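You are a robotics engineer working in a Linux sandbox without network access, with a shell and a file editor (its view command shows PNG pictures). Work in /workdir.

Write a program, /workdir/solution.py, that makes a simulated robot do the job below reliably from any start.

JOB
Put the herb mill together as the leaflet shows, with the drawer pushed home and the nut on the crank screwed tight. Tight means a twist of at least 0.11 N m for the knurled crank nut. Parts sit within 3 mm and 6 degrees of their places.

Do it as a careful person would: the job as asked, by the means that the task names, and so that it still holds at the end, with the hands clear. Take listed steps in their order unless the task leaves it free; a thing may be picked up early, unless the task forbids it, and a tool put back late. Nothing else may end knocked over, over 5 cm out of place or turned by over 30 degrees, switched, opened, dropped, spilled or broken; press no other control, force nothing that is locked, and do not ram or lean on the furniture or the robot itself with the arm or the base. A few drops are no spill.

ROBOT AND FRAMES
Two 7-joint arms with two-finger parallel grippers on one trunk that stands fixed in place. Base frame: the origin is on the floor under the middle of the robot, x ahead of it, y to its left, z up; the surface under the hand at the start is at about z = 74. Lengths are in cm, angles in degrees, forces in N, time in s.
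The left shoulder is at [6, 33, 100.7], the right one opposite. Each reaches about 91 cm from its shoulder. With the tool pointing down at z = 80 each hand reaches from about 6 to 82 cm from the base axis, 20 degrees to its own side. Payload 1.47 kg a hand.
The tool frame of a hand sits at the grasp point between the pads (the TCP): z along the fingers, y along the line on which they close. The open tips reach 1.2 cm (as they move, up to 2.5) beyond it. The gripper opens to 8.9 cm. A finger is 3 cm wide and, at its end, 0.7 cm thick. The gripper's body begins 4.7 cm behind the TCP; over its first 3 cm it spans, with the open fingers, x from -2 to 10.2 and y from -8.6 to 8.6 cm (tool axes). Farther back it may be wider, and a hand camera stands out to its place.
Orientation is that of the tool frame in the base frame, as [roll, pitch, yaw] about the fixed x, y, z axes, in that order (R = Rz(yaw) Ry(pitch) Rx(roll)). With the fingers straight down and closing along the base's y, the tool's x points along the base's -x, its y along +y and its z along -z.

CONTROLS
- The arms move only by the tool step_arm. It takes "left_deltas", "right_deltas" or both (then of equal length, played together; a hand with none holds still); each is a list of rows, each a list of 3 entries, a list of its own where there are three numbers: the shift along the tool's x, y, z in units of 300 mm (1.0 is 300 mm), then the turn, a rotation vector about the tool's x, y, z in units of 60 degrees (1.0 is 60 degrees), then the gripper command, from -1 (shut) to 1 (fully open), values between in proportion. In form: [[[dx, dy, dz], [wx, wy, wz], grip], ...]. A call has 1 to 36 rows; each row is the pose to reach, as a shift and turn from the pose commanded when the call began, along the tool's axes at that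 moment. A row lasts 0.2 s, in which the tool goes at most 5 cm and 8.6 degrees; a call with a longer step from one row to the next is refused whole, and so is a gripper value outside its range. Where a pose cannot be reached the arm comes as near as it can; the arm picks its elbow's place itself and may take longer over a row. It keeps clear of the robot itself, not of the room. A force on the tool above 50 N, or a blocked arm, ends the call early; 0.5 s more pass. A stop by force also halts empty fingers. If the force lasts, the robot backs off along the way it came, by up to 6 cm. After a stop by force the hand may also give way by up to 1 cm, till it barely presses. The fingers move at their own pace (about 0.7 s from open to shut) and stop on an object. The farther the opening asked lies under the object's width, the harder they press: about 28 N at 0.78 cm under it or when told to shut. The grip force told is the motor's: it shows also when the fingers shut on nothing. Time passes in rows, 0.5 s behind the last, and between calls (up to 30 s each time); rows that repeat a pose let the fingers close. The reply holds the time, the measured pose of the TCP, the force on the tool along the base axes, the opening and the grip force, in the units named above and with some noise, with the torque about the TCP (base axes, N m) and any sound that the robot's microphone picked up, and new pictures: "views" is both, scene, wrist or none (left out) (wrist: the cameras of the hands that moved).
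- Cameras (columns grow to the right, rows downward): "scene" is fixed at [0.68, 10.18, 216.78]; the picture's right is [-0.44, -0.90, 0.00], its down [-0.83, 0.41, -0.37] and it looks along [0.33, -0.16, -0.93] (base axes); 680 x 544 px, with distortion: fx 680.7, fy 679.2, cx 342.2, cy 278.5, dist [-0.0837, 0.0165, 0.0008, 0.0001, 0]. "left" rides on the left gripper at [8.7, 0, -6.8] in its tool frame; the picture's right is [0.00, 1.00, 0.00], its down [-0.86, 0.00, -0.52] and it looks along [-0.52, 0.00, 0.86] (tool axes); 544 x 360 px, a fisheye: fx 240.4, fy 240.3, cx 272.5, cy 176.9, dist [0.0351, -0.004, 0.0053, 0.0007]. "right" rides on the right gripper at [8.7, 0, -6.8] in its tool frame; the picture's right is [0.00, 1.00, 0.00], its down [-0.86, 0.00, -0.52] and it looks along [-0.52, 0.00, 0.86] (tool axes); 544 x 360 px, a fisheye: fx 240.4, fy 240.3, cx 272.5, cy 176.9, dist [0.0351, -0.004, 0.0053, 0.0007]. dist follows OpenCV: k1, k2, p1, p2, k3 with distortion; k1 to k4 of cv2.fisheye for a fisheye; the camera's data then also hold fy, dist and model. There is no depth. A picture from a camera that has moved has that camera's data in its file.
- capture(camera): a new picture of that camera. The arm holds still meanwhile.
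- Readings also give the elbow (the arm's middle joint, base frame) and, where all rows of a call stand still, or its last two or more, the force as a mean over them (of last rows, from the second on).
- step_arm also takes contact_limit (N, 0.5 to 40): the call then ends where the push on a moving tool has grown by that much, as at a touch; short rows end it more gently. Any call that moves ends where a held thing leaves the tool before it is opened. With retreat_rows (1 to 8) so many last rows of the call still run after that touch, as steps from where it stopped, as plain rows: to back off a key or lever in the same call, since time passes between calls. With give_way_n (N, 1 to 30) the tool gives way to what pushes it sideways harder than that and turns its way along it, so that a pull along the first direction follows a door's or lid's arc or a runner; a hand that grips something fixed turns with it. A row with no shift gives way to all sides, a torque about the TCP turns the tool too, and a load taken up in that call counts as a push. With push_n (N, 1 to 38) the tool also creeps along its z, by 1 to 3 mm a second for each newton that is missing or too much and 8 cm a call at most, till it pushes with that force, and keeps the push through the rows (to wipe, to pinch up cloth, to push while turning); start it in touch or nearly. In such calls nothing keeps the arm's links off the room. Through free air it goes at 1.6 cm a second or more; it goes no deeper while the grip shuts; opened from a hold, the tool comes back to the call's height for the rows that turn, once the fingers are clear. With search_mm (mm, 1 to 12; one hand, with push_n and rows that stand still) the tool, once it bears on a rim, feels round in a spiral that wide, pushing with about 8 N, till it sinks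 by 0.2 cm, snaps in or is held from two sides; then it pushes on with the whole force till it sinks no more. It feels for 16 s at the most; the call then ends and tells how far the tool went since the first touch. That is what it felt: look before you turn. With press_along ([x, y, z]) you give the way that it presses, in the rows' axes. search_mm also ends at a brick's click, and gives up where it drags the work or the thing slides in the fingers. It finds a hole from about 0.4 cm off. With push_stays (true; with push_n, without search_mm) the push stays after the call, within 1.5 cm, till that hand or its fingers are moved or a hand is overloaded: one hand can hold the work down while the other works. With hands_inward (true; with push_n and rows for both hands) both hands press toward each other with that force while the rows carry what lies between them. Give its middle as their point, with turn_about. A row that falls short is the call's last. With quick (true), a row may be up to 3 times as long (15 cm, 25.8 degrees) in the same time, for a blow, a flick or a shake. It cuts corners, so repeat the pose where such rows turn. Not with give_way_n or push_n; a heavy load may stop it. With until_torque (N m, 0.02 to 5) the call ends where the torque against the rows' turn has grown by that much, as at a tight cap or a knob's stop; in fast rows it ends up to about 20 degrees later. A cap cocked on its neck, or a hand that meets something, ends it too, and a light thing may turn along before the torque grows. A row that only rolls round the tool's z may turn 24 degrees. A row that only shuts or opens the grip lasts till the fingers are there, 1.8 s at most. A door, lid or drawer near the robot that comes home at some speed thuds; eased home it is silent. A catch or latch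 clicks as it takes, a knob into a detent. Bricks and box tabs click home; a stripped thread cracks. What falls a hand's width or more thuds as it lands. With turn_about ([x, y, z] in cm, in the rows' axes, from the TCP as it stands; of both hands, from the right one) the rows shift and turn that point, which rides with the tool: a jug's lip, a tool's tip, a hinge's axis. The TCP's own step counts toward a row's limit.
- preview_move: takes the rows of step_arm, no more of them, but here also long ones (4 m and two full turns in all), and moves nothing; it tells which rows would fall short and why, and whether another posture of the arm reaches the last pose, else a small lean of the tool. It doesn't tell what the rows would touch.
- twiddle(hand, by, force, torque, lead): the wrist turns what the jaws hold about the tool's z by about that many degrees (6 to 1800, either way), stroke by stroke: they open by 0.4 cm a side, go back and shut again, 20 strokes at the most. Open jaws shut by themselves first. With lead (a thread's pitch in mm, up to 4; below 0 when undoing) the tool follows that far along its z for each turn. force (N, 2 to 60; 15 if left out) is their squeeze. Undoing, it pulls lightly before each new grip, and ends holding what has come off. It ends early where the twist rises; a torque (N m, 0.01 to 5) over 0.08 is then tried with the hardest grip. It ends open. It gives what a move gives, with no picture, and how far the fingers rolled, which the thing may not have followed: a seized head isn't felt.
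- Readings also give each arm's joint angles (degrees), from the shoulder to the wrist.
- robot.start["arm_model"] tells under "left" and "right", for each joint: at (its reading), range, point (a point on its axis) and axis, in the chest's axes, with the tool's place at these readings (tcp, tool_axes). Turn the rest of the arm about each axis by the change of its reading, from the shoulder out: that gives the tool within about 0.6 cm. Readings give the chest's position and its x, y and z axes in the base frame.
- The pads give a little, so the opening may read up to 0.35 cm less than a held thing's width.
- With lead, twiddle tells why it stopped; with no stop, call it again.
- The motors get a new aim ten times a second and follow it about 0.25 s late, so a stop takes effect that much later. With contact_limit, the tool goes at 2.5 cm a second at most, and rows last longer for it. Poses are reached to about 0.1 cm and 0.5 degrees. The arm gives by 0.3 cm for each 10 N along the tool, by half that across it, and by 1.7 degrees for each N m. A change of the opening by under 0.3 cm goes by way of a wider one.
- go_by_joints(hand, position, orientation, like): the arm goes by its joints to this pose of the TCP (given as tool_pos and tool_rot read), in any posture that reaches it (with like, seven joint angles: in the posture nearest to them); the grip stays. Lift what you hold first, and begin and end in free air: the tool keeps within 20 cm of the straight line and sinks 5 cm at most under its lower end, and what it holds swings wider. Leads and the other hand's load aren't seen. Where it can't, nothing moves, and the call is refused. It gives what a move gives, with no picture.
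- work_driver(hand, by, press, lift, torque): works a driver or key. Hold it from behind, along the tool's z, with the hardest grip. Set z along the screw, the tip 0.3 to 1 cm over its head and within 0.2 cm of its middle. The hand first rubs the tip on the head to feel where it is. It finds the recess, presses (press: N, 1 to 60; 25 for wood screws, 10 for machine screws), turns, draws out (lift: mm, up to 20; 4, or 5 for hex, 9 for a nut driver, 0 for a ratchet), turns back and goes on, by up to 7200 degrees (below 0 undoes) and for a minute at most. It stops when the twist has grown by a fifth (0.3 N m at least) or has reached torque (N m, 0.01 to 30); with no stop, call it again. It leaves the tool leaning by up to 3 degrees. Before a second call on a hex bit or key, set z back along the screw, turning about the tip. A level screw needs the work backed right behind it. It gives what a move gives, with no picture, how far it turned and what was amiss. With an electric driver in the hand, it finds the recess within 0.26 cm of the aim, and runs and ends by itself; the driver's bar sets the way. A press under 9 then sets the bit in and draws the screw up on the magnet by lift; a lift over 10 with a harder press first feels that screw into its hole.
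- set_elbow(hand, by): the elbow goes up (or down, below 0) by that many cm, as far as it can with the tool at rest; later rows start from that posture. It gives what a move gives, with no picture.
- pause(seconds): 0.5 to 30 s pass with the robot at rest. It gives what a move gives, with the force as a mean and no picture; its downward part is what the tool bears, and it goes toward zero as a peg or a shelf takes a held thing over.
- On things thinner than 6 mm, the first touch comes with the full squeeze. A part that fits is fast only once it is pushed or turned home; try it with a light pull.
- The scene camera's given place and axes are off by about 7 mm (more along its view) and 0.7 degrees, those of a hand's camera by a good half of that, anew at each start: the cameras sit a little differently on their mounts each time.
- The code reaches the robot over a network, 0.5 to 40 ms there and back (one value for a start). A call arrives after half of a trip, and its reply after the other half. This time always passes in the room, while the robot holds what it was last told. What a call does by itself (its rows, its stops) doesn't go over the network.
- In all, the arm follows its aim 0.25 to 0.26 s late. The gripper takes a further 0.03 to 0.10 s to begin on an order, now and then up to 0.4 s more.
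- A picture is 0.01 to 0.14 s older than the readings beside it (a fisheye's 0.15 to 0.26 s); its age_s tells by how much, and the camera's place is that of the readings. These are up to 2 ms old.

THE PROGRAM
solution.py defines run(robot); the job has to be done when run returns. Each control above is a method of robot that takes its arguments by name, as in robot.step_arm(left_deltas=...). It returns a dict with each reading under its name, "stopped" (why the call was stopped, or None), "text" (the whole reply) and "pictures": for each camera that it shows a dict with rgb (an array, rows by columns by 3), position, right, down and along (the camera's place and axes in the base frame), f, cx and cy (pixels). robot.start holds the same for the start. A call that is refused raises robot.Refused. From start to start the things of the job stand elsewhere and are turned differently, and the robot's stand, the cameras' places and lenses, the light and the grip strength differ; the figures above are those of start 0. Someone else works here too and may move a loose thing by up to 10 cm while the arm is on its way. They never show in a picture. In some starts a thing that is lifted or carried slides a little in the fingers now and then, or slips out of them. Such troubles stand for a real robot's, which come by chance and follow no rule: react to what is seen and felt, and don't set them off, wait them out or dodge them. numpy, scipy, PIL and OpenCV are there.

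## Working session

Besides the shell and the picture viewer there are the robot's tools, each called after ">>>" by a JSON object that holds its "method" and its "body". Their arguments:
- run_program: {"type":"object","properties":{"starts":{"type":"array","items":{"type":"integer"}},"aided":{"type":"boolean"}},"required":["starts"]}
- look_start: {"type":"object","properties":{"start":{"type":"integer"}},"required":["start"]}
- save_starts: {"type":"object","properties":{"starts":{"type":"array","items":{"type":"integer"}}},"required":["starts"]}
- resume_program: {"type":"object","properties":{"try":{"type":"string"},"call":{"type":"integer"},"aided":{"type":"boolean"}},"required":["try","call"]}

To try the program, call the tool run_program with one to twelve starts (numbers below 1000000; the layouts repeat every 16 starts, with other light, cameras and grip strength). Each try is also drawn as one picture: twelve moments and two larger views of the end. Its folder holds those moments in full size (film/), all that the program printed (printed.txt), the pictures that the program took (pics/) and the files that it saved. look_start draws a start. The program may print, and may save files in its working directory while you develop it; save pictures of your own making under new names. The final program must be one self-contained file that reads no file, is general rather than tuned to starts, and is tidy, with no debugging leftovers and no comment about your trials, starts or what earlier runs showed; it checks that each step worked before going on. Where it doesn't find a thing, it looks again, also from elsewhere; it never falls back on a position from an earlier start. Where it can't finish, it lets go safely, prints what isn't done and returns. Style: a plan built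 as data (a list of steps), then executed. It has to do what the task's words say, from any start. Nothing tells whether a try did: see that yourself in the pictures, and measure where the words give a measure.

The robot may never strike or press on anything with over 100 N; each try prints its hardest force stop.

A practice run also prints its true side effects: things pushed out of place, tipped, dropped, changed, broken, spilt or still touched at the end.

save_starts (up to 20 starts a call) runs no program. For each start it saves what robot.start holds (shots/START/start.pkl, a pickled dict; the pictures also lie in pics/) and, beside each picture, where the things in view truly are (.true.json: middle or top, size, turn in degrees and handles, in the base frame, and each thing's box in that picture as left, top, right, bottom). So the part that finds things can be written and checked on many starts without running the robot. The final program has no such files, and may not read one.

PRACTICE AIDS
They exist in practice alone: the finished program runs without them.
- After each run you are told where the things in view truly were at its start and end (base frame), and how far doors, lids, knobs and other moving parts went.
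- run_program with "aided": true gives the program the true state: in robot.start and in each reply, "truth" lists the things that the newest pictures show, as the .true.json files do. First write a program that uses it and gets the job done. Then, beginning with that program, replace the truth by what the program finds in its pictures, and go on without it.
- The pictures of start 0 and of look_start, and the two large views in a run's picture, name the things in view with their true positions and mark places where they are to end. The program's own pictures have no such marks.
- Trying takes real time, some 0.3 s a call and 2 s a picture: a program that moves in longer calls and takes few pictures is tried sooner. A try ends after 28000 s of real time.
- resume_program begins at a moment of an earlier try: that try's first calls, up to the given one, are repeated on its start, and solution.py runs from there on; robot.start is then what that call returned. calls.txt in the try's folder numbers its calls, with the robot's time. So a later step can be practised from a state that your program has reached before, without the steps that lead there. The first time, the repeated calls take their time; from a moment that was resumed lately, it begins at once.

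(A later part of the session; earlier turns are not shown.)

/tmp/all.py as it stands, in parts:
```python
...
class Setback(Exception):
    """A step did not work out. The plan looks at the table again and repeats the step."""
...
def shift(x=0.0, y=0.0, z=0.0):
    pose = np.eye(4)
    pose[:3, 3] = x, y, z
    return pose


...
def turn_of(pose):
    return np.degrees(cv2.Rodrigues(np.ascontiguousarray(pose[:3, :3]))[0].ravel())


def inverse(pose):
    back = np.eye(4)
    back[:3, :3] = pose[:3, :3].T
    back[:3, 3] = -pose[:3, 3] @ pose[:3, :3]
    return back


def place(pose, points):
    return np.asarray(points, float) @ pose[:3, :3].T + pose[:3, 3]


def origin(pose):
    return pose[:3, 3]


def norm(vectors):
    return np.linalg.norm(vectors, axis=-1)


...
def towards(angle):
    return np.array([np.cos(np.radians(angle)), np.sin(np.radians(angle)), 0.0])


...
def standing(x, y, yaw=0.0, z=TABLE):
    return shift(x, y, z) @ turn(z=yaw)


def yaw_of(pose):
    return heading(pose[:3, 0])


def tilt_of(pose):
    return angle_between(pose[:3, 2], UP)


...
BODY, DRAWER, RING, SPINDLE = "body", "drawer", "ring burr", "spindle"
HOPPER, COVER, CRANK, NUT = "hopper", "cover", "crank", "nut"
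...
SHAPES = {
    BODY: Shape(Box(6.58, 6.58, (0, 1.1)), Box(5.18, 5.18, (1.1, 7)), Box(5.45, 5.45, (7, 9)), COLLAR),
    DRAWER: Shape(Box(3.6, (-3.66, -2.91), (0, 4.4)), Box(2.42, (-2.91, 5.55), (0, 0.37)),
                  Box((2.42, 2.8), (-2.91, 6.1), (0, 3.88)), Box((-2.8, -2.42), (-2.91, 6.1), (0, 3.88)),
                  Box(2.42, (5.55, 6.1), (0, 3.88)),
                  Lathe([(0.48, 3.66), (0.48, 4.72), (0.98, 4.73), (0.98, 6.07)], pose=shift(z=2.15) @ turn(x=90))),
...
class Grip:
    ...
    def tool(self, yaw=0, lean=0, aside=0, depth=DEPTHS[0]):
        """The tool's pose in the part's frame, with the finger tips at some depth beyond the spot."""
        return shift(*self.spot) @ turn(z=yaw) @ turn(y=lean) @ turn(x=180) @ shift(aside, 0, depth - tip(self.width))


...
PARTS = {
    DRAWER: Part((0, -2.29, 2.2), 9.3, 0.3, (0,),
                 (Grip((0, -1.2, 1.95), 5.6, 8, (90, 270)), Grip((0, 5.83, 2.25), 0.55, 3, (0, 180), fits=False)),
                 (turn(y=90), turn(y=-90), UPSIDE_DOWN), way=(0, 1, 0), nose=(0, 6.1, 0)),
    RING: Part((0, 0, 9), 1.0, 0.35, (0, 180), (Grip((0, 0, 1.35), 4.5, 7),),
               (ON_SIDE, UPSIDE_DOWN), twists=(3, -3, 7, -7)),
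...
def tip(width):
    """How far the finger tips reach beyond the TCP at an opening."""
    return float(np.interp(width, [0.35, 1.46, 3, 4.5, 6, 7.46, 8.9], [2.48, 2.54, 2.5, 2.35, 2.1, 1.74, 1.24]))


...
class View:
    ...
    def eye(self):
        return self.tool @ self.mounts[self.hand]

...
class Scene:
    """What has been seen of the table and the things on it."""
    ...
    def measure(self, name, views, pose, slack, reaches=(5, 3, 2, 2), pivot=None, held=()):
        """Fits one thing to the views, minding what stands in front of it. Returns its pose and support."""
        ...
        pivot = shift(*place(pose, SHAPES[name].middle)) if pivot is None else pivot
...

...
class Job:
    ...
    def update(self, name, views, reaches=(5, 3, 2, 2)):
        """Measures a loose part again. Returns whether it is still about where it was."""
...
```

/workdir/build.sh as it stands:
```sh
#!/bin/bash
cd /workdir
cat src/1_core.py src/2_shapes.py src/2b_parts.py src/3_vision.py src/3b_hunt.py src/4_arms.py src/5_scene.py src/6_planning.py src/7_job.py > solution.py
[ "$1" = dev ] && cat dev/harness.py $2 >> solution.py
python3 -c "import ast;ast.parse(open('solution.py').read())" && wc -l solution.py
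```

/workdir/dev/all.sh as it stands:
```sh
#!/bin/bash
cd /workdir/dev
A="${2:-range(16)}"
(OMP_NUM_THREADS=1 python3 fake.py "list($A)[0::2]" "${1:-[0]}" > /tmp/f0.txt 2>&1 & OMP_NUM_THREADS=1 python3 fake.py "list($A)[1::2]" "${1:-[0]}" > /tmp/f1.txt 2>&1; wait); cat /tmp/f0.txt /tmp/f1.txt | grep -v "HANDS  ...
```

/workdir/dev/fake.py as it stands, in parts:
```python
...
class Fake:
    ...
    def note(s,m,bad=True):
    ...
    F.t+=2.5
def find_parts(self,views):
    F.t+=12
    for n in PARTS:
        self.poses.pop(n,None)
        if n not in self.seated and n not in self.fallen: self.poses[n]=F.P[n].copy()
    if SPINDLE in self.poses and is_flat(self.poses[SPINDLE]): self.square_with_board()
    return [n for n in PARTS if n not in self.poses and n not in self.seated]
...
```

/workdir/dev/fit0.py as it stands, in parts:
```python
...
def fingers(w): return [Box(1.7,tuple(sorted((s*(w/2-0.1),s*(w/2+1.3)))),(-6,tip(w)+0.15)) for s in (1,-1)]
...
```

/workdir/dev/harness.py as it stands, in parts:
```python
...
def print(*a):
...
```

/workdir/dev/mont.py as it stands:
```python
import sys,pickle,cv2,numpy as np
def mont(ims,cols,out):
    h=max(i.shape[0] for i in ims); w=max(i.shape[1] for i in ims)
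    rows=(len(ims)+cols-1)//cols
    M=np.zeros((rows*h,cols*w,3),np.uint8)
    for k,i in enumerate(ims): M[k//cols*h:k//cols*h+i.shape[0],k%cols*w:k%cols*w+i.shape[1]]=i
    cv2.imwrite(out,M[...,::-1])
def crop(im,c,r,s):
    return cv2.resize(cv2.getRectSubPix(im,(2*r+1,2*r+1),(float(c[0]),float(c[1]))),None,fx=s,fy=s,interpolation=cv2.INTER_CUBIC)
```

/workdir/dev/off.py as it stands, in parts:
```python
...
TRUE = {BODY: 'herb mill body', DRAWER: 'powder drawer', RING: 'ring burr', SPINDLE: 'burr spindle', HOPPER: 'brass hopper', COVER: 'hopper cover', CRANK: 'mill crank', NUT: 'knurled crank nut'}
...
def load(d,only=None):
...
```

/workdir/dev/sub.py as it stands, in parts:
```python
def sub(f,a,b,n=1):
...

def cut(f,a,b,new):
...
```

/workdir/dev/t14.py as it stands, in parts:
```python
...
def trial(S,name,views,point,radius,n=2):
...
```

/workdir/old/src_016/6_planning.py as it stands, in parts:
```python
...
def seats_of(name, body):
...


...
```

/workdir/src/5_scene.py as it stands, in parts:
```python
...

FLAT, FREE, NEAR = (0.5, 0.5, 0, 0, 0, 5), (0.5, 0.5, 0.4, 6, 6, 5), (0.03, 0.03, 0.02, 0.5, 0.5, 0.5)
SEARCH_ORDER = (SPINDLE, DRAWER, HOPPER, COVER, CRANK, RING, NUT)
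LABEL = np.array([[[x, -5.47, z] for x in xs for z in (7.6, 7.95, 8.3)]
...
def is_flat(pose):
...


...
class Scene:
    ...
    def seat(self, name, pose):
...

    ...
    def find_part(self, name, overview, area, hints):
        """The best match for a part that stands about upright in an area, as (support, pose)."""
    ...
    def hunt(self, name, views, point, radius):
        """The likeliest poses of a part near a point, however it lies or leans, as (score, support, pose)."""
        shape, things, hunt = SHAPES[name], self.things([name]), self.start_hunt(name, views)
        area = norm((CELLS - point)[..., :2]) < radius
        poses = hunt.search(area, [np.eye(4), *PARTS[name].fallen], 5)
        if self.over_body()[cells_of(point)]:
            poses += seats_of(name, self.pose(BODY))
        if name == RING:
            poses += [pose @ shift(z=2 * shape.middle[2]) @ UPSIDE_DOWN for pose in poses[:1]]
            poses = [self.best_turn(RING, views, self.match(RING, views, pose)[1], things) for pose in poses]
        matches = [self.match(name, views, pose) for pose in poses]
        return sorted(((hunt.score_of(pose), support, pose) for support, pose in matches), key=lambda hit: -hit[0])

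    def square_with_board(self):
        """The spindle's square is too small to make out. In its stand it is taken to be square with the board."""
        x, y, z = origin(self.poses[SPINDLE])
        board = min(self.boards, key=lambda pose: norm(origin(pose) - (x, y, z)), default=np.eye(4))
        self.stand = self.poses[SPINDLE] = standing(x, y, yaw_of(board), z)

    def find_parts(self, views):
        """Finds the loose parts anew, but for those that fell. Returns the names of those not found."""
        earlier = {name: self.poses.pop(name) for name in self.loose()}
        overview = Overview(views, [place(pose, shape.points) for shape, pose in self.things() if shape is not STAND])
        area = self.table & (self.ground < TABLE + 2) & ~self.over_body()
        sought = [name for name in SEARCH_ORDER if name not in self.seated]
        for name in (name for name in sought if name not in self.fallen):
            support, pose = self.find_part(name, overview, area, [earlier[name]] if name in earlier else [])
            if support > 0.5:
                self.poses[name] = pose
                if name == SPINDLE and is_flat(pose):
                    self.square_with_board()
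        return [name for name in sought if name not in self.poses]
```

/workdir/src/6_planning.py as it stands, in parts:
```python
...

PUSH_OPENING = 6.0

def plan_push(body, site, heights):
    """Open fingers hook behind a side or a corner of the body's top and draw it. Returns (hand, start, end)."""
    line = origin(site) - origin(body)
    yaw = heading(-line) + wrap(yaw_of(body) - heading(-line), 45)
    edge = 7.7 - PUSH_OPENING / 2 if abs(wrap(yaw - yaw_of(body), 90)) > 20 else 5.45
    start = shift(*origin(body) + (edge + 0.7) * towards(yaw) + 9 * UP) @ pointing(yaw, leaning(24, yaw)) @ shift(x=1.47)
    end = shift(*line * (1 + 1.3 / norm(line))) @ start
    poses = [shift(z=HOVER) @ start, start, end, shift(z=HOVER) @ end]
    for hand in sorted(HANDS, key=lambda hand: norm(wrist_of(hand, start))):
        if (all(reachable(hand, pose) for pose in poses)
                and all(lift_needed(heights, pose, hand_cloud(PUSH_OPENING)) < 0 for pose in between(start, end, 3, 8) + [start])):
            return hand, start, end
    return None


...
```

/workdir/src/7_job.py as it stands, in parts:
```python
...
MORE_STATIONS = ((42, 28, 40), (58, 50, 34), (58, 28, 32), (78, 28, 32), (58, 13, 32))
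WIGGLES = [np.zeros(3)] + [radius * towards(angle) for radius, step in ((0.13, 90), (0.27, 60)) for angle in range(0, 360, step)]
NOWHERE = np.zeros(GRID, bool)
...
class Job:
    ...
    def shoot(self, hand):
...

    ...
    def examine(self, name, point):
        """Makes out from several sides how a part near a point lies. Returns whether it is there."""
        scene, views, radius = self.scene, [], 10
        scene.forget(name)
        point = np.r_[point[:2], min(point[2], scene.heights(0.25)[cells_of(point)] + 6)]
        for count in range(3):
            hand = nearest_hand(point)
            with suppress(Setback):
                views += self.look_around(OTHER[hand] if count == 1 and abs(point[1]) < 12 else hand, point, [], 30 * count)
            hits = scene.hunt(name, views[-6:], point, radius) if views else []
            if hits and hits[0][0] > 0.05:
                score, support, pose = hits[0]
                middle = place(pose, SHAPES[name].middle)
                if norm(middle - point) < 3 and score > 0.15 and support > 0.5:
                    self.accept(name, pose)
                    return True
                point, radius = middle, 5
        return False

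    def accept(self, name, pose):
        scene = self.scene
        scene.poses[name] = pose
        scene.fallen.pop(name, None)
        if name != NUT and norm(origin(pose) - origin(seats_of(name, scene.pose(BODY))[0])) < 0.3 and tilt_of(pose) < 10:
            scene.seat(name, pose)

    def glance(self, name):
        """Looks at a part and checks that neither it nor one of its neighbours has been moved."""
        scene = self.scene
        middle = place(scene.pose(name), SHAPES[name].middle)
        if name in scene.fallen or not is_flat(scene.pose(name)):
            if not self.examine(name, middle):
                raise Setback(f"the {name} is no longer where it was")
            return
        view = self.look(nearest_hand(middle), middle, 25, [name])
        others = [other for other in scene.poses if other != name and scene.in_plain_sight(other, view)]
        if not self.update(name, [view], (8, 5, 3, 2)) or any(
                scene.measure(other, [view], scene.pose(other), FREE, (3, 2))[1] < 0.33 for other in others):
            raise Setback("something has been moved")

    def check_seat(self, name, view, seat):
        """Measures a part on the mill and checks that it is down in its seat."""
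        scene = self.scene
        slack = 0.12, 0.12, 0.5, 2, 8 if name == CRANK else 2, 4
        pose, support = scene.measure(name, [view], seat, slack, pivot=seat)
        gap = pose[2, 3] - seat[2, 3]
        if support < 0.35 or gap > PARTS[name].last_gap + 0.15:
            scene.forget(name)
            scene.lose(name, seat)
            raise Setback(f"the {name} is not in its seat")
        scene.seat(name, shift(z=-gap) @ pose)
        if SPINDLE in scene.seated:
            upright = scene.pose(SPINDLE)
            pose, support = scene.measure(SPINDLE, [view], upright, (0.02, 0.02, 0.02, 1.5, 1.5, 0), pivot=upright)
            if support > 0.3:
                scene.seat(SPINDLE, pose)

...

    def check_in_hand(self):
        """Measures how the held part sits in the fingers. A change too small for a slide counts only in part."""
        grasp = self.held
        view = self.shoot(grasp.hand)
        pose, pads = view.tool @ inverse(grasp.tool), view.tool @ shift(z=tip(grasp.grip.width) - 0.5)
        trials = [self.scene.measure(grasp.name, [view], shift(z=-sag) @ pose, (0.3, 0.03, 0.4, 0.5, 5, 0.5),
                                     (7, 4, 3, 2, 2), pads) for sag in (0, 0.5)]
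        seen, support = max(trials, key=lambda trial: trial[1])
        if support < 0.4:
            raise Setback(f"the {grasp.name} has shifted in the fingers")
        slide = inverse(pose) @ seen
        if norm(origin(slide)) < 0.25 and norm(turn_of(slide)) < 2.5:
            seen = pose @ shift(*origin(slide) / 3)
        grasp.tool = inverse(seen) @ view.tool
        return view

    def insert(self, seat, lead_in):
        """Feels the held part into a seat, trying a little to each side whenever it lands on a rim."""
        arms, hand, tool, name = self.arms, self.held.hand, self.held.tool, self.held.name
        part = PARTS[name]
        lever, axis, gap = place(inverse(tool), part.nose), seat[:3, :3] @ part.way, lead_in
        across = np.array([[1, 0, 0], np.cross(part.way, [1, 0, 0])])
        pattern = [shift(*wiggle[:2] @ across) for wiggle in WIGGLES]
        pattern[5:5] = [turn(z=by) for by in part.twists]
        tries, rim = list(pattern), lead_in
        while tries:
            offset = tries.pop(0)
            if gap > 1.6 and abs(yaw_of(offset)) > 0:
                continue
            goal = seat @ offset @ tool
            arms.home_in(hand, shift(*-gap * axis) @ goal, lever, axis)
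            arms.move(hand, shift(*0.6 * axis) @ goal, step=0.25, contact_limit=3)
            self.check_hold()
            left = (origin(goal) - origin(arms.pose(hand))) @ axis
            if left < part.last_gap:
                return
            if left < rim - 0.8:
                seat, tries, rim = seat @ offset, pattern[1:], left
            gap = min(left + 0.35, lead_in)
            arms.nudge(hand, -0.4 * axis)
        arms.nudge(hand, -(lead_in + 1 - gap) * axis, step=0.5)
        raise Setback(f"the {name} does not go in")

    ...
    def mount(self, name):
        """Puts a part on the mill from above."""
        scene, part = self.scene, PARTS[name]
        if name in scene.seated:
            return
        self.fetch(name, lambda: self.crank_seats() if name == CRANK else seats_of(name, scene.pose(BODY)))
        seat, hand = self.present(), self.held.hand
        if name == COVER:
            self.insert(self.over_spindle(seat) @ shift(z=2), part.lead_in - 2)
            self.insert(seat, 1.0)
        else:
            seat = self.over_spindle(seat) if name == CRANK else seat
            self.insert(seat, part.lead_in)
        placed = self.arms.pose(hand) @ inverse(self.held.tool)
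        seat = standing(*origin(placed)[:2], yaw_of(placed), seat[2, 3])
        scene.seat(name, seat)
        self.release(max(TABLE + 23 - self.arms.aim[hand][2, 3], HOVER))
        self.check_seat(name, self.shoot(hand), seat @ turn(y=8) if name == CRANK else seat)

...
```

```bash
cd /workdir/dev && cat > t15.py <<'EOF'
from off import *
def cases(run):
    d='/workdir/runs/'+run
    if not os.path.exists(d+'/meas.pkl'): return
    M=[m for m in pickle.load(open(d+'/meas.pkl','rb')) if m[1] in('check_in_hand','<listcomp>')]
    calls=sorted({m[0] for m in M}); V,mounts=load(d,lambda i,r:i in calls); V={v.call:v for v in V}
    for c in calls:
        ms=[m for m in M if m[0]==c]; m=ms[0]
        if c not in V or 'check_in_hand' not in V[c].tag: continue
        _,_,name,pose,slack,r,poses,seated,mo,stand=m[:10]; mounts.update(mo)
        S=Scene(); S.poses=dict(poses); S.seated=seated; S.stand=stand
        yield c,name,pose,S,V[c],ms
if __name__=='__main__':
  out=[]
  for run in sorted(os.listdir('/workdir/runs')):
    if run[:3] not in('015','016','017','018','019'): continue
    for c,name,pose,S,v,ms in cases(run):
        pads=v.tool@shift(z=tip(v.width)-.5)
        seen,sup=max((S.measure(name,[v],shift(z=-sag)@pose,(0.3,0.03,0.4,0.5,5,0.5),(7,4,3,2,2),pads) for sag in (0,.5)),key=lambda t:t[1])
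        near,sup0=S.measure(name,[v],pose,(0.03,0.03,0.03,0.5,0.5,0.5),(3,2,2),pads)
        T=v.truth.get(TRUE[name]); R=v.tool[:3,:3]
        mid=SHAPES[name].middle
        e0=(place(pose,mid)-T['centre'])@R; e1=(place(seen,mid)-T['centre'])@R; e2=(place(near,mid)-T['centre'])@R
        out.append((name,f"{run} #{c} {name[:6]:6} nominal e{e0} | near {sup0:.2f} e{e2} | free {sup:.2f} e{e1} slide {norm(origin(inverse(pose)@seen)):.2f} {norm(turn_of(inverse(pose)@seen)):.1f} truetilt {T['tilt']}"))
  for n,l in sorted(out): print(l)
EOF
python3 t15.py 2>&1 | sed 's/_start/s/; s/\[ */[/g; s/  */ /g' | cut -c1-170
```

```text
015s12 #175 cover nominal e[-0.01 0.03 -0.05] | near 0.78 e[-0.09 0.08 -0.12] | free 0.78 e[-0.09 0.08 -0.12] slide 0.12 0.2 truetilt 0
015s3 #186 cover nominal e[-0.06 -0.05 -0.05] | near 0.73 e[-0.07 -0.02 -0.06] | free 0.73 e[-0.07 -0.02 -0.07] slide 0.04 0.2 truetilt 0
015s8 #148 cover nominal e[0.03 0. -0.06] | near 0.75 e[0. 0.01 -0.09] | free 0.75 e[0. 0.01 -0.09] slide 0.05 0.5 truetilt 0
016s101 #219 cover nominal e[-0.05 0.01 0.05] | near 0.77 e[-0.1 0.05 -0.05] | free 0.77 e[-0.08 0.05 -0.08] slide 0.14 0.2 truetilt 0
016s103 #253 cover nominal e[0.07 -0.01 -0.07] | near 0.71 e[-0.03 0.06 -0.11] | free 0.71 e[-0.05 0.06 -0.1 ] slide 0.15 0.7 truetilt 0
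016s107 #173 cover nominal e[-0.07 -0.05 0.1 ] | near 0.74 e[-0.06 0.01 0. ] | free 0.75 e[-0.04 0.01 -0.04] slide 0.15 0.0 truetilt 0
016s110 #249 cover nominal e[-0.05 -0.03 -0.06] | near 0.80 e[-0.06 -0. -0.14] | free 0.80 e[-0.04 -0. -0.17] slide 0.11 0.3 truetilt 0
016s97 #190 cover nominal e[-0.16 0.04 0.06] | near 0.75 e[-0.09 0.03 0.01] | free 0.77 e[-0.06 0.03 -0.03] slide 0.13 0.2 truetilt 0
016s98 #208 cover nominal e[-0.04 -0.04 -0.01] | near 0.74 e[-0.04 0.03 -0.08] | free 0.74 e[-0.02 0.03 -0.11] slide 0.12 0.1 truetilt 0
019s12 #377 cover nominal e[0.02 0.05 -0.07] | near 0.77 e[-0.03 0.08 -0.13] | free 0.77 e[-0.02 0.08 -0.14] slide 0.09 0.2 truetilt 0
019s3 #565 cover nominal e[-0.09 0.01 0.05] | near 0.75 e[-0.07 0.04 0.01] | free 0.76 e[-0.06 0.04 -0.02] slide 0.08 0.4 truetilt 0
019s9 #420 cover nominal e[0.01 0.01 -0.04] | near 0.74 e[0.03 0.02 0. ] | free 0.74 e[0.02 0.02 0.02] slide 0.06 0.4 truetilt 0
015s12 #211 crank nominal e[-0.07 0.01 -0.02] | near 0.62 e[-0.12 0.05 -0.02] | free 0.67 e[-0.22 0.06 -0.06] slide 0.23 1.9 truetilt 0
015s3 #224 crank nominal e[-0.12 0.05 0.01] | near 0.70 e[-0.06 0.08 -0.01] | free 0.70 e[-0.04 0.08 -0.04] slide 0.10 0.4 truetilt 0
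015s8 #173 crank nominal e[-0.02 0.07 0.09] | near 0.62 e[-0.04 0.07 0.01] | free 0.66 e[-0.01 0.07 -0.08] slide 0.17 0.2 truetilt 1
016s101 #257 crank nominal e[-0.03 0.03 -0.06] | near 0.78 e[-0.01 0.06 -0.06] | free 0.78 e[-0.02 0.06 -0.09] slide 0.10 0.8 truetilt 1
016s103 #277 crank nominal e[-0.12 0.08 -0.01] | near 0.78 e[-0.17 0.07 -0.03] | free 0.79 e[-0.34 0.07 0.09] slide 0.33 1.5 truetilt 0
016s107 #233 crank nominal e[-0.22 -0.01 -0.2 ] | near 0.65 e[-0.22 0.03 -0.18] | free 0.66 e[-0.25 0.04 -0.13] slide 0.09 1.3 truetilt 3
016s110 #273 crank nominal e[-0.06 -0.02 0.05] | near 0.61 e[-0.09 0.01 0. ] | free 0.77 e[-0.24 0.01 -0.02] slide 0.22 1.3 truetilt 0
016s97 #233 crank nominal e[0.02 0.05 0.03] | near 0.67 e[0.01 0.01 -0.02] | free 0.67 e[0.02 0.01 -0.04] slide 0.08 0.5 truetilt 1
016s98 #231 crank nominal e[-0.01 0.03 -0.08] | near 0.68 e[-0. 0.07 -0.14] | free 0.69 e[0.02 0.07 -0.18] slide 0.12 0.5 truetilt 0
019s12 #468 crank nominal e[-0.12 0.05 0.09] | near 0.73 e[-0.19 0.05 0.09] | free 0.74 e[-0.36 0.05 0.18] slide 0.40 2.3 truetilt 0
019s12 #544 crank nominal e[-0.01 -0.04 -0. ] | near 0.72 e[-0.09 -0.01 -0.06] | free 0.75 e[-0.22 -0.02 -0. ] slide 0.31 2.2 truetilt 0
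019s3 #643 crank nominal e[-0.07 0.02 0. ] | near 0.79 e[-0.1 0.03 0.03] | free 0.81 e[-0.23 0.03 0.03] slide 0.37 3.3 truetilt 0
019s3 #748 crank nominal e[-0.16 0.03 0.1 ] | near 0.74 e[-0.2 0.03 0.1 ] | free 0.75 e[-0.27 0.03 0.16] slide 0.13 0.4 truetilt 0
019s9 #538 crank nominal e[-0.16 -0. 0.1 ] | near 0.74 e[-0.25 0.04 0.04] | free 0.76 e[-0.36 0.03 0.07] slide 0.29 2.0 truetilt 0
015s0 #99 drawer nominal e[-0.06 0.04 -0. ] | near 0.62 e[-0.09 0.05 -0.01] | free 0.60 e[-0.08 0.05 0.03] slide 0.04 0.6 truetilt 0
015s12 #43 drawer nominal e[-0.12 0.02 -0.04] | near 0.69 e[-0.1 0.04 -0.04] | free 0.69 e[-0.15 0.04 -0.02] slide 0.04 0.3 truetilt 0
015s3 #59 drawer nominal e[-0.06 0.03 -0.78] | near 0.41 e[0. -0.02 -0.62] | free 0.64 e[-0.15 0.08 -0.01] slide 0.80 2.9 truetilt 4
015s8 #62 drawer nominal e[0.06 -0.02 -0. ] | near 0.66 e[-0.02 -0.01 -0.04] | free 0.66 e[-0.08 -0.01 -0.03] slide 0.15 0.2 truetilt 0
016s101 #69 drawer nominal e[0.15 -0.03 0.01] | near 0.71 e[0.05 -0.01 -0. ] | free 0.71 e[0.04 -0.01 0. ] slide 0.12 0.4 truetilt 0
016s103 #123 drawer nominal e[0.01 0.04 0.01] | near 0.61 e[-0.08 0.1 0.02] | free 0.62 e[-0.1 0.1 0.03] slide 0.13 0.8 truetilt 0
016s106 #83 drawer nominal e[-0.05 0.03 -0.89] | near 0.27 e[-0.04 0.02 -0.82] | free 0.68 e[-0.07 0.03 0.05] slide 0.95 5.6 truetilt 6
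016s107 #68 drawer nominal e[-0. 0.03 -0.03] | near 0.71 e[-0. 0.09 -0.06] | free 0.70 e[-0. 0.09 -0.07] slide 0.08 0.5 truetilt 0
016s110 #98 drawer nominal e[0.03 0.03 -0.04] | near 0.67 e[-0.04 0.07 -0.01] | free 0.70 e[-0.07 0.08 -0. ] slide 0.13 0.5 truetilt 0
016s97 #70 drawer nominal e[0.09 0. -0.01] | near 0.73 e[0.06 0.05 -0.02] | free 0.74 e[0.06 0.05 -0.02] slide 0.07 0.4 truetilt 0
016s98 #98 drawer nominal e[0. 0.03 0.01] | near 0.65 e[-0.05 0.11 -0.03] | free 0.66 e[-0.07 0.11 -0.02] slide 0.12 0.4 truetilt 0
018s0 #115 drawer nominal e[-0.06 -0.02 -0.03] | near 0.60 e[-0.09 0.02 -0.05] | free 0.61 e[-0.1 0.02 -0.05] slide 0.06 0.4 truetilt 0
018s12 #81 drawer nominal e[0.05 -0.02 -0.06] | near 0.68 e[0.03 0.02 -0.03] | free 0.69 e[-0.02 0.03 -0.01] slide 0.09 0.5 truetilt 0
018s3 #111 drawer nominal e[-0.02 -0.01 -0.07] | near 0.68 e[-0.04 0.05 -0.07] | free 0.68 e[-0.05 0.05 -0.06] slide 0.07 0.5 truetilt 0
018s9 #118 drawer nominal e[-0.03 0.02 -0.12] | near 0.67 e[-0.04 0.03 -0.01] | free 0.67 e[-0.05 0.03 -0. ] slide 0.12 0.3 truetilt 0
019s0 #112 drawer nominal e[0.02 0. 0.03] | near 0.60 e[-0.03 -0. -0.02] | free 0.59 e[-0.04 -0. -0.02] slide 0.08 0.3 truetilt 0
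019s12 #47 drawer nominal e[0. -0.03 -0.12] | near 0.66 e[-0.03 0.01 -0.04] | free 0.66 e[-0.03 0.01 -0.04] slide 0.11 0.6 truetilt 1
019s3 #62 drawer nominal e[-0.04 -0.01 -0.57] | near 0.30 e[-0.05 -0.04 -0.55] | free 0.64 e[-0.19 0.01 0.06] slide 0.68 3.3 truetilt 4
019s9 #122 drawer nominal e[-0.08 0.04 -0.04] | near 0.66 e[-0.09 0.1 0.01] | free 0.66 e[-0.12 0.1 0.02] slide 0.09 0.2 truetilt 0
015s12 #155 hopper nominal e[0. 0.04 0.01] | near 0.68 e[-0.06 0.07 -0.08] | free 0.68 e[-0.06 0.07 -0.08] slide 0.11 0.4 truetilt 0
015s3 #167 hopper nominal e[0.15 -0.06 -0.33] | near 0.50 e[0.14 -0.01 -0.28] | free 0.70 e[0.07 -0. -0.05] slide 0.29 0.1 truetilt 0
015s8 #129 hopper nominal e[0.04 -0.02 -0.02] | near 0.63 e[0.07 0.01 -0.06] | free 0.65 e[0.09 0.01 -0.09] slide 0.10 0.3 truetilt 0
016s101 #185 hopper nominal e[-0.06 -0.01 -0.09] | near 0.69 e[-0.03 0.03 -0.14] | free 0.70 e[-0.01 0.03 -0.15] slide 0.09 0.2 truetilt 0
016s103 #194 hopper nominal e[-0.03 -0.01 -0.03] | near 0.63 e[-0.04 0.03 -0.05] | free 0.67 e[0.02 0.01 -0.15] slide 0.14 0.4 truetilt 1
016s107 #153 hopper nominal e[-0.13 0.03 0.09] | near 0.68 e[-0.13 0.09 0.07] | free 0.73 e[-0.06 0.09 -0.07] slide 0.19 0.4 truetilt 0
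016s110 #215 hopper nominal e[0.01 -0.01 0.02] | near 0.54 e[-0. 0.02 0.01] | free 0.65 e[-0.06 0.03 0. ] slide 0.05 0.9 truetilt 0
016s97 #148 hopper nominal e[-0.04 0. -0.08] | near 0.67 e[0.01 -0.01 -0.12] | free 0.69 e[0.03 -0.01 -0.14] slide 0.10 0.2 truetilt 0
016s98 #189 hopper nominal e[0.04 -0.02 0.12] | near 0.51 e[-0.02 0.04 0.07] | free 0.52 e[-0.02 0.04 0.06] slide 0.12 0.9 truetilt 1
019s3 #490 hopper nominal e[-0.02 -0.04 -0.01] | near 0.71 e[0.05 -0.01 -0.04] | free 0.73 e[0.07 -0.01 -0.06] slide 0.10 0.3 truetilt 0
019s9 #345 hopper nominal e[0.06 0.04 -0.02] | near 0.68 e[0.07 0.05 -0.08] | free 0.69 e[0.1 0.05 -0.11] slide 0.10 0.2 truetilt 0
015s12 #274 nut nominal e[-0.08 0.05 -0.02] | near 0.74 e[-0.07 0.1 0.01] | free 0.79 e[-0.17 0.12 0.13] slide 0.19 0.3 truetilt 1
015s3 #243 nut nominal e[-0.09 0.04 0. ] | near 0.79 e[-0.08 0.07 0.03] | free 0.80 e[-0.12 0.07 0.07] slide 0.09 0.3 truetilt 1
015s8 #213 nut nominal e[0.05 -0.05 0.05] | near 0.82 e[0.01 -0.06 0.02] | free 0.87 e[-0.1 -0.05 0.1 ] slide 0.18 2.1 truetilt 0
016s101 #275 nut nominal e[-0.06 -0.04 -0.04] | near 0.81 e[-0.07 -0.01 -0.03] | free 0.82 e[-0.12 -0.01 0.02] slide 0.10 1.1 truetilt 0
016s107 #305 nut nominal e[-0.02 -0.04 -0.05] | near 0.84 e[-0.01 0.02 -0.01] | free 0.87 e[-0.07 0.02 0.05] slide 0.13 0.9 truetilt 0
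016s110 #291 nut nominal e[-0.1 -0.04 -0.02] | near 0.86 e[-0.09 -0.02 -0.02] | free 0.87 e[-0.1 -0.02 -0.02] slide 0.02 0.6 truetilt 0
016s97 #251 nut nominal e[0.07 0. 0.02] | near 0.83 e[-0.02 -0.02 -0.04] | free 0.88 e[-0.1 -0.02 0.03] slide 0.17 0.2 truetilt 0
016s98 #252 nut nominal e[-0.03 -0.05 0.07] | near 0.87 e[-0.08 0.01 0.01] | free 0.87 e[-0.09 0.01 0.02] slide 0.11 0.5 truetilt 1
019s12 #641 nut nominal e[0.02 0.02 0.1 ] | near 0.78 e[-0.03 0.08 0.08] | free 0.84 e[-0.17 0.07 0.19] slide 0.23 1.4 truetilt 0
019s3 #849 nut nominal e[0.02 0.02 -0.05] | near 0.79 e[0.06 0.03 0.01] | free 0.80 e[-0. 0.03 0.08] slide 0.13 0.2 truetilt 1
019s9 #727 nut nominal e[-0.03 -0.01 0.1 ] | near 0.83 e[-0.03 0.01 0.11] | free 0.85 e[-0.1 0.01 0.17] slide 0.12 1.4 truetilt 1
015s0 #138 ring b nominal e[-0.07 0.02 -0.09] | near 0.66 e[-0.02 0.02 -0.1 ] | free 0.69 e[0.05 0.03 -0.17] slide 0.18 1.7 truetilt 1
015s12 #84 ring b nominal e[-0.06 0.02 0.01] | near 0.64 e[-0.08 0.02 0.01] | free 0.64 e[-0.03 0.04 -0.05] slide 0.08 1.2 truetilt 0
015s3 #93 ring b nominal e[-0.12 -0.02 0. ] | near 0.64 e[-0.11 -0.03 0.01] | free 0.65 e[-0.06 -0.01 -0.04] slide 0.11 2.0 truetilt 1
015s8 #91 ring b nominal e[0. 0.02 -0.03] | near 0.63 e[-0. 0.05 -0.07] | free 0.64 e[0.03 0.04 -0.1 ] slide 0.09 0.7 truetilt 1
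016s101 #129 ring b nominal e[0.09 -0.05 -0.05] | near 0.71 e[0.05 -0.04 -0.06] | free 0.72 e[0.01 -0.04 -0.02] slide 0.06 1.4 truetilt 0
016s103 #149 ring b nominal e[0.09 -0. 0.04] | near 0.67 e[0.03 0.04 -0.03] | free 0.68 e[0.05 0.05 -0.05] slide 0.12 0.1 truetilt 0
016s106 #163 ring b nominal e[0.02 0.05 -0.29] | near 0.57 e[0.1 0.05 -0.22] | free 0.71 e[0.04 0.04 -0.06] slide 0.24 2.1 truetilt 1
016s107 #114 ring b nominal e[0.09 0.02 -0. ] | near 0.64 e[0.03 0.07 -0.08] | free 0.66 e[0.08 0.07 -0.14] slide 0.15 1.2 truetilt 0
016s110 #142 ring b nominal e[0.01 -0.03 -0.02] | near 0.66 e[-0.02 0. -0.07] | free 0.66 e[0.01 0.01 -0.11] slide 0.11 1.1 truetilt 0
016s97 #110 ring b nominal e[-0.05 0.05 0.05] | near 0.63 e[-0.02 0.07 0. ] | free 0.69 e[0.04 0.08 -0.08] slide 0.18 0.9 truetilt 0
016s98 #133 ring b nominal e[0.02 0. 0.06] | near 0.61 e[0.01 0.02 -0.02] | free 0.66 e[0.11 0.02 -0.13] slide 0.22 1.3 truetilt 0
018s9 #198 ring b nominal e[-0.01 -0. -0.02] | near 0.63 e[-0.06 0.02 -0.06] | free 0.64 e[-0.04 0.07 -0.1 ] slide 0.12 0.7 truetilt 1
019s0 #172 ring b nominal e[-0.04 -0.01 0. ] | near 0.68 e[-0.07 -0. -0.07] | free 0.72 e[0.01 -0. -0.15] slide 0.17 1.4 truetilt 0
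019s12 #163 ring b nominal e[-0.09 0.02 0.06] | near 0.63 e[-0.09 0.03 0.05] | free 0.64 e[-0.02 0.04 -0.03] slide 0.14 1.3 truetilt 0
019s3 #143 ring b nominal e[-0.11 -0.03 -0.04] | near 0.67 e[-0.06 -0.03 -0.02] | free 0.68 e[-0.01 -0.02 -0.06] slide 0.11 0.4 truetilt 0
019s9 #181 ring b nominal e[-0.11 0.02 0.06] | near 0.65 e[-0.16 0.04 0.02] | free 0.69 e[-0.11 0.06 -0.05] slide 0.12 0.8 truetilt 1
015s0 #155 spindl nominal e[0.01 0.06 -0.05] | near 0.58 e[-0.02 0.07 -0.11] | free 0.59 e[0.12 0.06 -0.29] slide 0.24 1.1 truetilt 0
015s12 #105 spindl nominal e[0.03 -0.04 -0.05] | near 0.72 e[0.01 -0.03 -0.08] | free 0.73 e[-0.03 -0.02 -0.03] slide 0.03 0.5 truetilt 1
015s12 #137 spindl nominal e[-0.26 -0.05 -0.06] | near 0.59 e[-0.2 -0.03 0. ] | free 0.63 e[-0.08 -0.02 -0.1 ] slide 0.10 0.9 truetilt 1
015s3 #113 spindl nominal e[-0.04 0.01 0.02] | near 0.73 e[-0.02 0.05 -0. ] | free 0.73 e[-0. 0.05 -0.02] slide 0.08 0.4 truetilt 1
015s3 #146 spindl nominal e[-0.12 0.01 -0.2 ] | near 0.57 e[-0.05 0.03 -0.18] | free 0.68 e[-0.08 0.04 0. ] slide 0.22 0.4 truetilt 0
015s8 #107 spindl nominal e[-0.08 0.02 0.01] | near 0.59 e[-0.03 0.02 -0.01] | free 0.58 e[-0.13 0.03 0.11] slide 0.23 2.3 truetilt 1
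016s101 #163 spindl nominal e[0.09 0.02 -0.05] | near 0.65 e[0.02 0.01 -0.09] | free 0.66 e[0.18 0.01 -0.28] slide 0.25 1.7 truetilt 0
016s103 #173 spindl nominal e[-0. -0.02 -0.09] | near 0.67 e[-0.03 0.04 -0.08] | free 0.68 e[-0.1 0.04 -0.01] slide 0.12 0.3 truetilt 0
016s107 #129 spindl nominal e[-0.02 -0.02 -0.03] | near 0.71 e[-0.04 0. -0.07] | free 0.71 e[-0.05 0. -0.07] slide 0.04 0.5 truetilt 0
016s110 #176 spindl nominal e[0.03 0.03 -0.04] | near 0.71 e[0.02 0.06 -0.06] | free 0.72 e[0.03 0.06 -0.08] slide 0.04 0.4 truetilt 1
016s97 #129 spindl nominal e[0.02 0.04 -0.02] | near 0.74 e[-0.02 0.06 -0.05] | free 0.75 e[-0.03 0.06 -0.04] slide 0.06 0.4 truetilt 1
016s98 #168 spindl nominal e[0.05 0.01 -0.01] | near 0.61 e[0.04 0.03 -0.06] | free 0.61 e[0.05 0.03 -0.06] slide 0.07 0.4 truetilt 1
019s12 #277 spindl nominal e[-0.04 -0.02 -0.16] | near 0.61 e[-0.03 0.02 -0.18] | free 0.70 e[-0. 0.02 -0.13] slide 0.09 0.9 truetilt 0
019s3 #317 spindl nominal e[-0.04 0.05 -0.18] | near 0.57 e[0.01 0.07 -0.18] | free 0.58 e[0.1 0.08 -0.36] slide 0.37 1.3 truetilt 3
019s3 #374 spindl nominal e[-0.13 0.06 -0.38] | near 0.41 e[-0.14 0.06 -0.38] | free 0.64 e[0.06 0.07 -0.32] slide 0.21 0.3 truetilt 4
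019s3 #406 spindl nominal e[0.16 -0. -0.21] | near 0.71 e[0.1 0.04 -0.19] | free 0.72 e[-0.04 0.03 -0.05] slide 0.28 0.2 truetilt 0
019s9 #290 spindl nominal e[0.02 0.05 -0.04] | near 0.71 e[-0.04 0.09 -0.07] | free 0.72 e[-0.08 0.09 -0.04] slide 0.16 0.5 truetilt 0
```

```bash
cd /workdir && grep -l "does not match" runs/01[5-9]*/log.txt; grep -n -A14 "DRAW" runs/019_start0/log.txt | cut -c1-200 | head -40; for f in runs/01[3-9]*/log.txt; do grep -A12 "DRAW" $f | grep "measure study_body" | head -1 | cut -c1-150 | sed "s|^|$(basename $(dirname $f)) |"; done
```

```text
runs/016_start103/log.txt
runs/019_start0/log.txt
13:[  81 #33]   DRAW right [58.05 -1.75 74.  ] -> [48.  0. 74.]
14-[ 123 #36]       step make_room/draw_body/descend {'contact_limit': 4} r [65.2  -4.12 83.66] F[0.3, 0.2, 0.3] w6.01 []
15-[ 127 #37]       step slide_drawer_in/make_room/draw_body {} r [55.46 -3.13 84.89] F[22.0, -7.3, 9.0] w6.01 []
16-[ 128 #38]       step slide_drawer_in/make_room/draw_body {} r [56.22 -2.65 84.07] F[3.6, -1.4, 4.5] w6.11 []
17-[ 129 #39]       step slide_drawer_in/make_room/draw_body {} r [56.2  -2.79 83.93] F[4.8, -2.9, 5.8] w6.04 []
18-[ 136 #42]       go_b look_around/look/park {'hand': 'right'} r [ 55.97 -43.98 103.07] F[0.0, 0.0, 0.6] w6.0 []
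19-[ 167 #55]    measure study_body body 0.28 [48.85  0.72 74.  ] yaw 68.6 tilt 0.0 moved [ 0.85  0.72 -0.  ] err [-1.25  0.52 -0.   -0.41] truetilt 0
20-[ 167 #55] slide the drawer into the body: the body does not match what the cameras see
21-[ 167 #55]  STEP recover  real 297
22-[ 167 #55]  STEP survey  real 297
23-[ 197 #70]       go_b look_around/look/park {'hand': 'right'} r [ 55.99 -43.98 103.02] F[-1.0, 0.7, 0.3] w8.9 []
24-[ 226 #83]    measure study_body body 0.70 [50.06  0.23 74.  ] yaw 68.6 tilt 0.0 moved [ 0.06 -0.02  0.  ] err [-0.04  0.03  0.   -0.36] truetilt 0
25-[ 226 #83]    body [50.06  0.23 74.  ] 68.6 err [-0.04  0.03  0.   -0.36] truetilt 0
26-[ 226 #83]    found spindle 0.62 [66.52 14.06 81.48] tilt 0 err [-0.08  0.06  0.    0.45] truetilt 0
27-[ 226 #83]    found drawer 0.71 [61.92 29.57 77.  ] tilt 0 err [-0.1   0.07  0.   -0.07] truetilt 0
016_start101 [ 146 #54]    measure study_body body 0.76 [52.8  10.79 74.  ] yaw -101.2 tilt 0.0 moved [0.8  0.79 0.  ] err [-0.   -0.01  0.   -0.21] truetilt 0
016_start103 [ 215 #82]    measure study_body body 0.37 [57.52  6.99 74.  ] yaw -9.9 tilt 0.0 moved [1.52 0.99 0.  ] err [-0.08 -0.51  0.    0.05] truetilt 0
016_start106 [ 174 #68]    measure study_body body 0.75 [52.92 11.   74.  ] yaw -3.5 tilt 0.0 moved [0.92 1.   0.  ] err [ 0.02  0.    0.   -0.52] truetilt 0
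016_start107 [ 150 #54]    measure study_body body 0.72 [57.67 -5.74 74.  ] yaw -111.4 tilt 0.0 moved [1.67 0.26 0.  ] err [-0.03 -0.04  0.   -0.43] truetilt 0
016_start109 [ 236 #86]    measure study_body body 0.74 [57.74  6.32 74.  ] yaw -149.0 tilt 0.0 moved [1.74 0.32 0.  ] err [-0.06  0.02  0.    0.03] truetilt 0
016_start110 [ 218 #86]    measure study_body body 0.75 [52.97 10.51 74.  ] yaw 65.7 tilt 0.0 moved [0.97 0.51 0.  ] err [-0.03  0.01  0.   -0.31] truetilt 0
016_start97 [ 162 #55]    measure study_body body 0.76 [61.37 -0.5  74.  ] yaw -131.1 tilt 0.0 moved [ 1.37 -0.5   0.  ] err [-0.03 -0.    0.   -0.15] truetilt 0
016_start98 [ 186 #70]    measure study_body body 0.70 [53.04  2.53 74.  ] yaw 83.9 tilt 0.0 moved [ 1.04 -1.47  0.  ] err [ 0.04  0.03  0.   -0.11] truetilt 0
018_start0 [ 167 #55]    measure study_body body 0.71 [49.78  0.35 74.  ] yaw 69.1 tilt 0.0 moved [1.78 0.35 0.  ] err [-0.02 -0.05  0.    0.08] truetilt 0
018_start9 [ 185 #69]    measure study_body body 0.76 [58.96 -2.6  74.  ] yaw -59.8 tilt 0.0 moved [ 0.96 -0.6   0.  ] err [-0.04  0.    0.    0.22] truetilt 0
019_start0 [ 167 #55]    measure study_body body 0.28 [48.85  0.72 74.  ] yaw 68.6 tilt 0.0 moved [ 0.85  0.72 -0.  ] err [-1.25  0.52 -0.   -0.41] truetilt 0
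019_start9 [ 185 #69]    measure study_body body 0.72 [58.79 -2.65 74.  ] yaw -60.2 tilt 0.0 moved [ 0.79 -0.65  0.  ] err [-0.01  0.05  0.   -0.21] truetilt 0
```

```bash
cd /workdir/dev && cat > /tmp/e1.py <<'EOF'
import sys; sys.path.insert(0,'/workdir/dev')
from sub import *
sub('src/5_scene.py','''        for name in (name for name in sought if name not in self.fallen):
            support, pose = self.find_part(name, overview, area, [earlier[name]] if name in earlier else [])
            if support > 0.5:
                self.poses[name] = pose
                if name == SPINDLE and is_flat(pose):
                    self.square_with_board()
''','''        for name in (name for name in sought if name not in self.fallen or name == SPINDLE):
            support, pose = self.find_part(name, overview, area, [earlier[name]] if name in earlier else [])
            if support > 0.5:
                self.note(name, pose)
''')
cut('src/5_scene.py','    def square_with_board(self):','    def find_parts','''    def note(self, name, pose):
        """Enters a part that has been found, be it loose, in its stand or in its seat."""
        self.poses[name] = pose
        self.fallen.pop(name, None)
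        if name != NUT and tilt_of(pose) < 10 and norm(origin(pose) - place(self.pose(BODY), PARTS[name].seat)) < 0.3:
            self.seat(name, pose)
        elif name == SPINDLE and is_flat(pose):
            self.square_with_board()

    def square_with_board(self):
        """The spindle's square is too small to make out. In its stand it is taken to be square with the board."""
        x, y, z = origin(self.poses[SPINDLE])
        board = min(self.boards, key=lambda pose: norm(origin(pose) - (x, y, z)), default=np.eye(4))
        self.stand = self.poses[SPINDLE] = standing(x, y, yaw_of(board), z)

''')
sub('src/5_scene.py','''        """Finds the loose parts anew, but for those that fell. Returns the names of those not found."""''','''        """Finds the upright loose parts anew. Returns the names of those not found.

        Of the parts that have fallen, only the spindle cannot be mistaken for upright when it is not.
        """''')
sub('src/5_scene.py','''            poses += seats_of(name, self.pose(BODY))
''','''            poses += seats_of(name, self.pose(BODY))
        if name == SPINDLE and self.stand is not None and norm((origin(self.stand) - point)[:2]) < radius:
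            poses.append(self.stand)
''')
cut('src/7_job.py','    def accept(self, name, pose):','    def glance','')
sub('src/7_job.py','self.accept(name, pose)','scene.note(name, pose)')
sub('src/6_planning.py','line * (1 + 1.3 / norm(line))','line * (1 + PUSH_SLACK / norm(line))')
sub('src/6_planning.py','PUSH_OPENING = 6.0','PUSH_OPENING, PUSH_SLACK = 6.0, 2.4')
sub('src/7_job.py','''WIGGLES = [np.zeros(3)] + [radius * towards(angle) for radius, step in ((0.13, 90), (0.27, 60)) for angle in range(0, 360, step)]''','''WIGGLES = [radius * towards(angle) for radius, step in ((0, 360), (0.13, 90), (0.27, 60), (0.45, 45))
           for angle in range(0, 360, step)]''')
cut('src/7_job.py','    def check_in_hand(self):','    def insert','''    def check_in_hand(self):
        """Measures how the held part sits in the fingers. A change too slight for a slide counts by half."""
        grasp, scene = self.held, self.scene
        view = self.shoot(grasp.hand)
        pose, pads = view.tool @ inverse(grasp.tool), view.tool @ shift(z=tip(grasp.grip.width) - 0.5)
        kept, kept_support = scene.measure(grasp.name, [view], pose, NEAR, (3, 2, 2), pads)
        trials = [scene.measure(grasp.name, [view], shift(z=-sag) @ pose, SLIDING, (7, 4, 3, 2, 2), pads)
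                  for sag in (0, 0.5)]
        seen, support = max(trials, key=lambda trial: trial[1])
        if support < 0.4:
            raise Setback(f"the {grasp.name} has shifted in the fingers")
        slide = inverse(pose) @ seen
        if support < kept_support + 0.08 or (norm(origin(slide)) < 0.25 and norm(turn_of(slide)) < 2.5):
            seen = shift(*(origin(kept) - origin(pose)) / 2) @ pose
        grasp.tool = inverse(seen) @ view.tool
        return view

''')
sub('src/5_scene.py','''FLAT, FREE, NEAR = (0.5, 0.5, 0, 0, 0, 5), (0.5, 0.5, 0.4, 6, 6, 5), (0.03, 0.03, 0.02, 0.5, 0.5, 0.5)
''','''# The doubt about a pose in a fit: three shifts and three turns.
FLAT, FREE = (0.5, 0.5, 0, 0, 0, 5), (0.5, 0.5, 0.4, 6, 6, 5)
NEAR, SLIDING = (0.03, 0.03, 0.02, 0.5, 0.5, 0.5), (0.3, 0.03, 0.4, 0.5, 5, 0.5)
''')
sub('src/7_job.py','''        seat = standing(*origin(placed)[:2], yaw_of(placed), seat[2, 3])''','''        seat = standing(*(origin(placed) + origin(seat))[:2] / 2, yaw_of(placed), seat[2, 3])''')
sub('src/7_job.py','slack = 0.12, 0.12, 0.5,','slack = 0.15, 0.15, 0.5,')
EOF
python3 /tmp/e1.py && grep -n "accept\|square_with" /workdir/src/*.py /workdir/dev/fake.py /workdir/dev/harness.py | cut -c1-140; ls /tmp/scenes*.pkl /tmp/cal.pkl; (time ./all.sh) 2>&1 | tail -50
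```

```text
/workdir/src/5_scene.py:252:            self.square_with_board()
/workdir/src/5_scene.py:254:    def square_with_board(self):
/workdir/dev/fake.py:181:    if SPINDLE in self.poses and is_flat(self.poses[SPINDLE]): self.square_with_board()
/tmp/cal.pkl
/tmp/scenes0.pkl
/tmp/scenes1.pkl
L0 s0 t=563 calls=224 pics=56 cpu=24 err=0.07 crank=4 site=(47,0) sep=1 pushR10 dra~L draL rinR spiL hopR covR craR nutR
L2 s0 t=558 calls=227 pics=57 cpu=39 err=0.07 crank=4 site=(51,5) sep=1 cra~L pushL9 dra~L draR rinL spiL hopR covR craL nutR
L4 s0 t=507 calls=210 pics=51 cpu=20 err=0.07 crank=4 site=(59,-4) sep=2 rin~R dra~R8 draL rinL spiL hopR covR craR nutR
L6 s0 t=515 calls=211 pics=53 cpu=17 err=0.07 crank=3 site=(54,-3) sep=2 dra~L draR rin~L16 rinL spiL hopL covR craR nutR
L8 s0 t=519 calls=213 pics=51 cpu=17 err=0.07 crank=4 site=(43,10) sep=1 dra~L draR rinL spiL hopL covR craL nut~R16 nutR
L10 s0 t=541 calls=219 pics=56 cpu=22 err=0.07 crank=3 site=(51,9) sep=1 hop~L pushL9 draL rinL spiL hopR covR craR nutR
L12 s0 t=526 calls=216 pics=52 cpu=17 err=0.07 crank=4 site=(45,-0) sep=1 draL rin~L8 rinL spiL hopR covR cra~R craR nutR
L14 s0 t=619 calls=253 pics=64 cpu=36 err=0.07 crank=4 site=(51,10) sep=1 dra~L cra~L pushL19 draL rin~L16 rinL spiL hopR cov~R16 covR craR nutR
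L1 s0 t=621 calls=246 pics=62 cpu=33 err=0.07 crank=4 site=(57,0) sep=2 pushR12 draL rin~L24 rinL spiL hopR cov~R8 covR cra~R16 craL nutR
L3 s0 t=499 calls=209 pics=51 cpu=30 err=0.07 crank=4 site=(58,-1) sep=2 hop~R draL rinL spiL hopL covR cra~L8 craR nutR
L5 s0 t=562 calls=227 pics=57 cpu=22 err=0.07 crank=4 site=(51,9) sep=1 pushL10 draL rin~L8 rinL spiL hopR cov~L8 covR craL nutR
L7 s0 t=628 calls=257 pics=62 cpu=29 err=0.07 crank=4 site=(53,7) sep=1 rin~L cra~L pushL21 draL rinL spiL hopR cov~L24 covR craR nut~R8 nutR
L9 s0 t=542 calls=221 pics=56 cpu=22 err=0.07 crank=4 site=(57,-1) sep=2 rin~R pushR9 draL rinL spiL hopR covR craR nutR
L11 s0 t=553 calls=225 pics=59 cpu=20 err=0.07 crank=4 site=(55,-4) sep=2 pushR12 draL rin~L16 rinL spiL hopR covR cra~R craR nutR
L13 s0 t=589 calls=235 pics=61 cpu=29 err=0.07 crank=4 site=(55,3) sep=2 cra~L pushL18 draL rin~L8 rinL spiL hop~R24 hopR covR craL nutR
L15 s0 t=536 calls=213 pics=54 cpu=31 err=0.07 crank=3 site=(47,13) sep=1 pushL9 draL rinL spiL hopR covR craR nutR

real	3m36.588s
user	6m36.353s
sys	0m4.164s
```

```bash
cd /workdir && ./build.sh dev
```

```text
2222 solution.py
```

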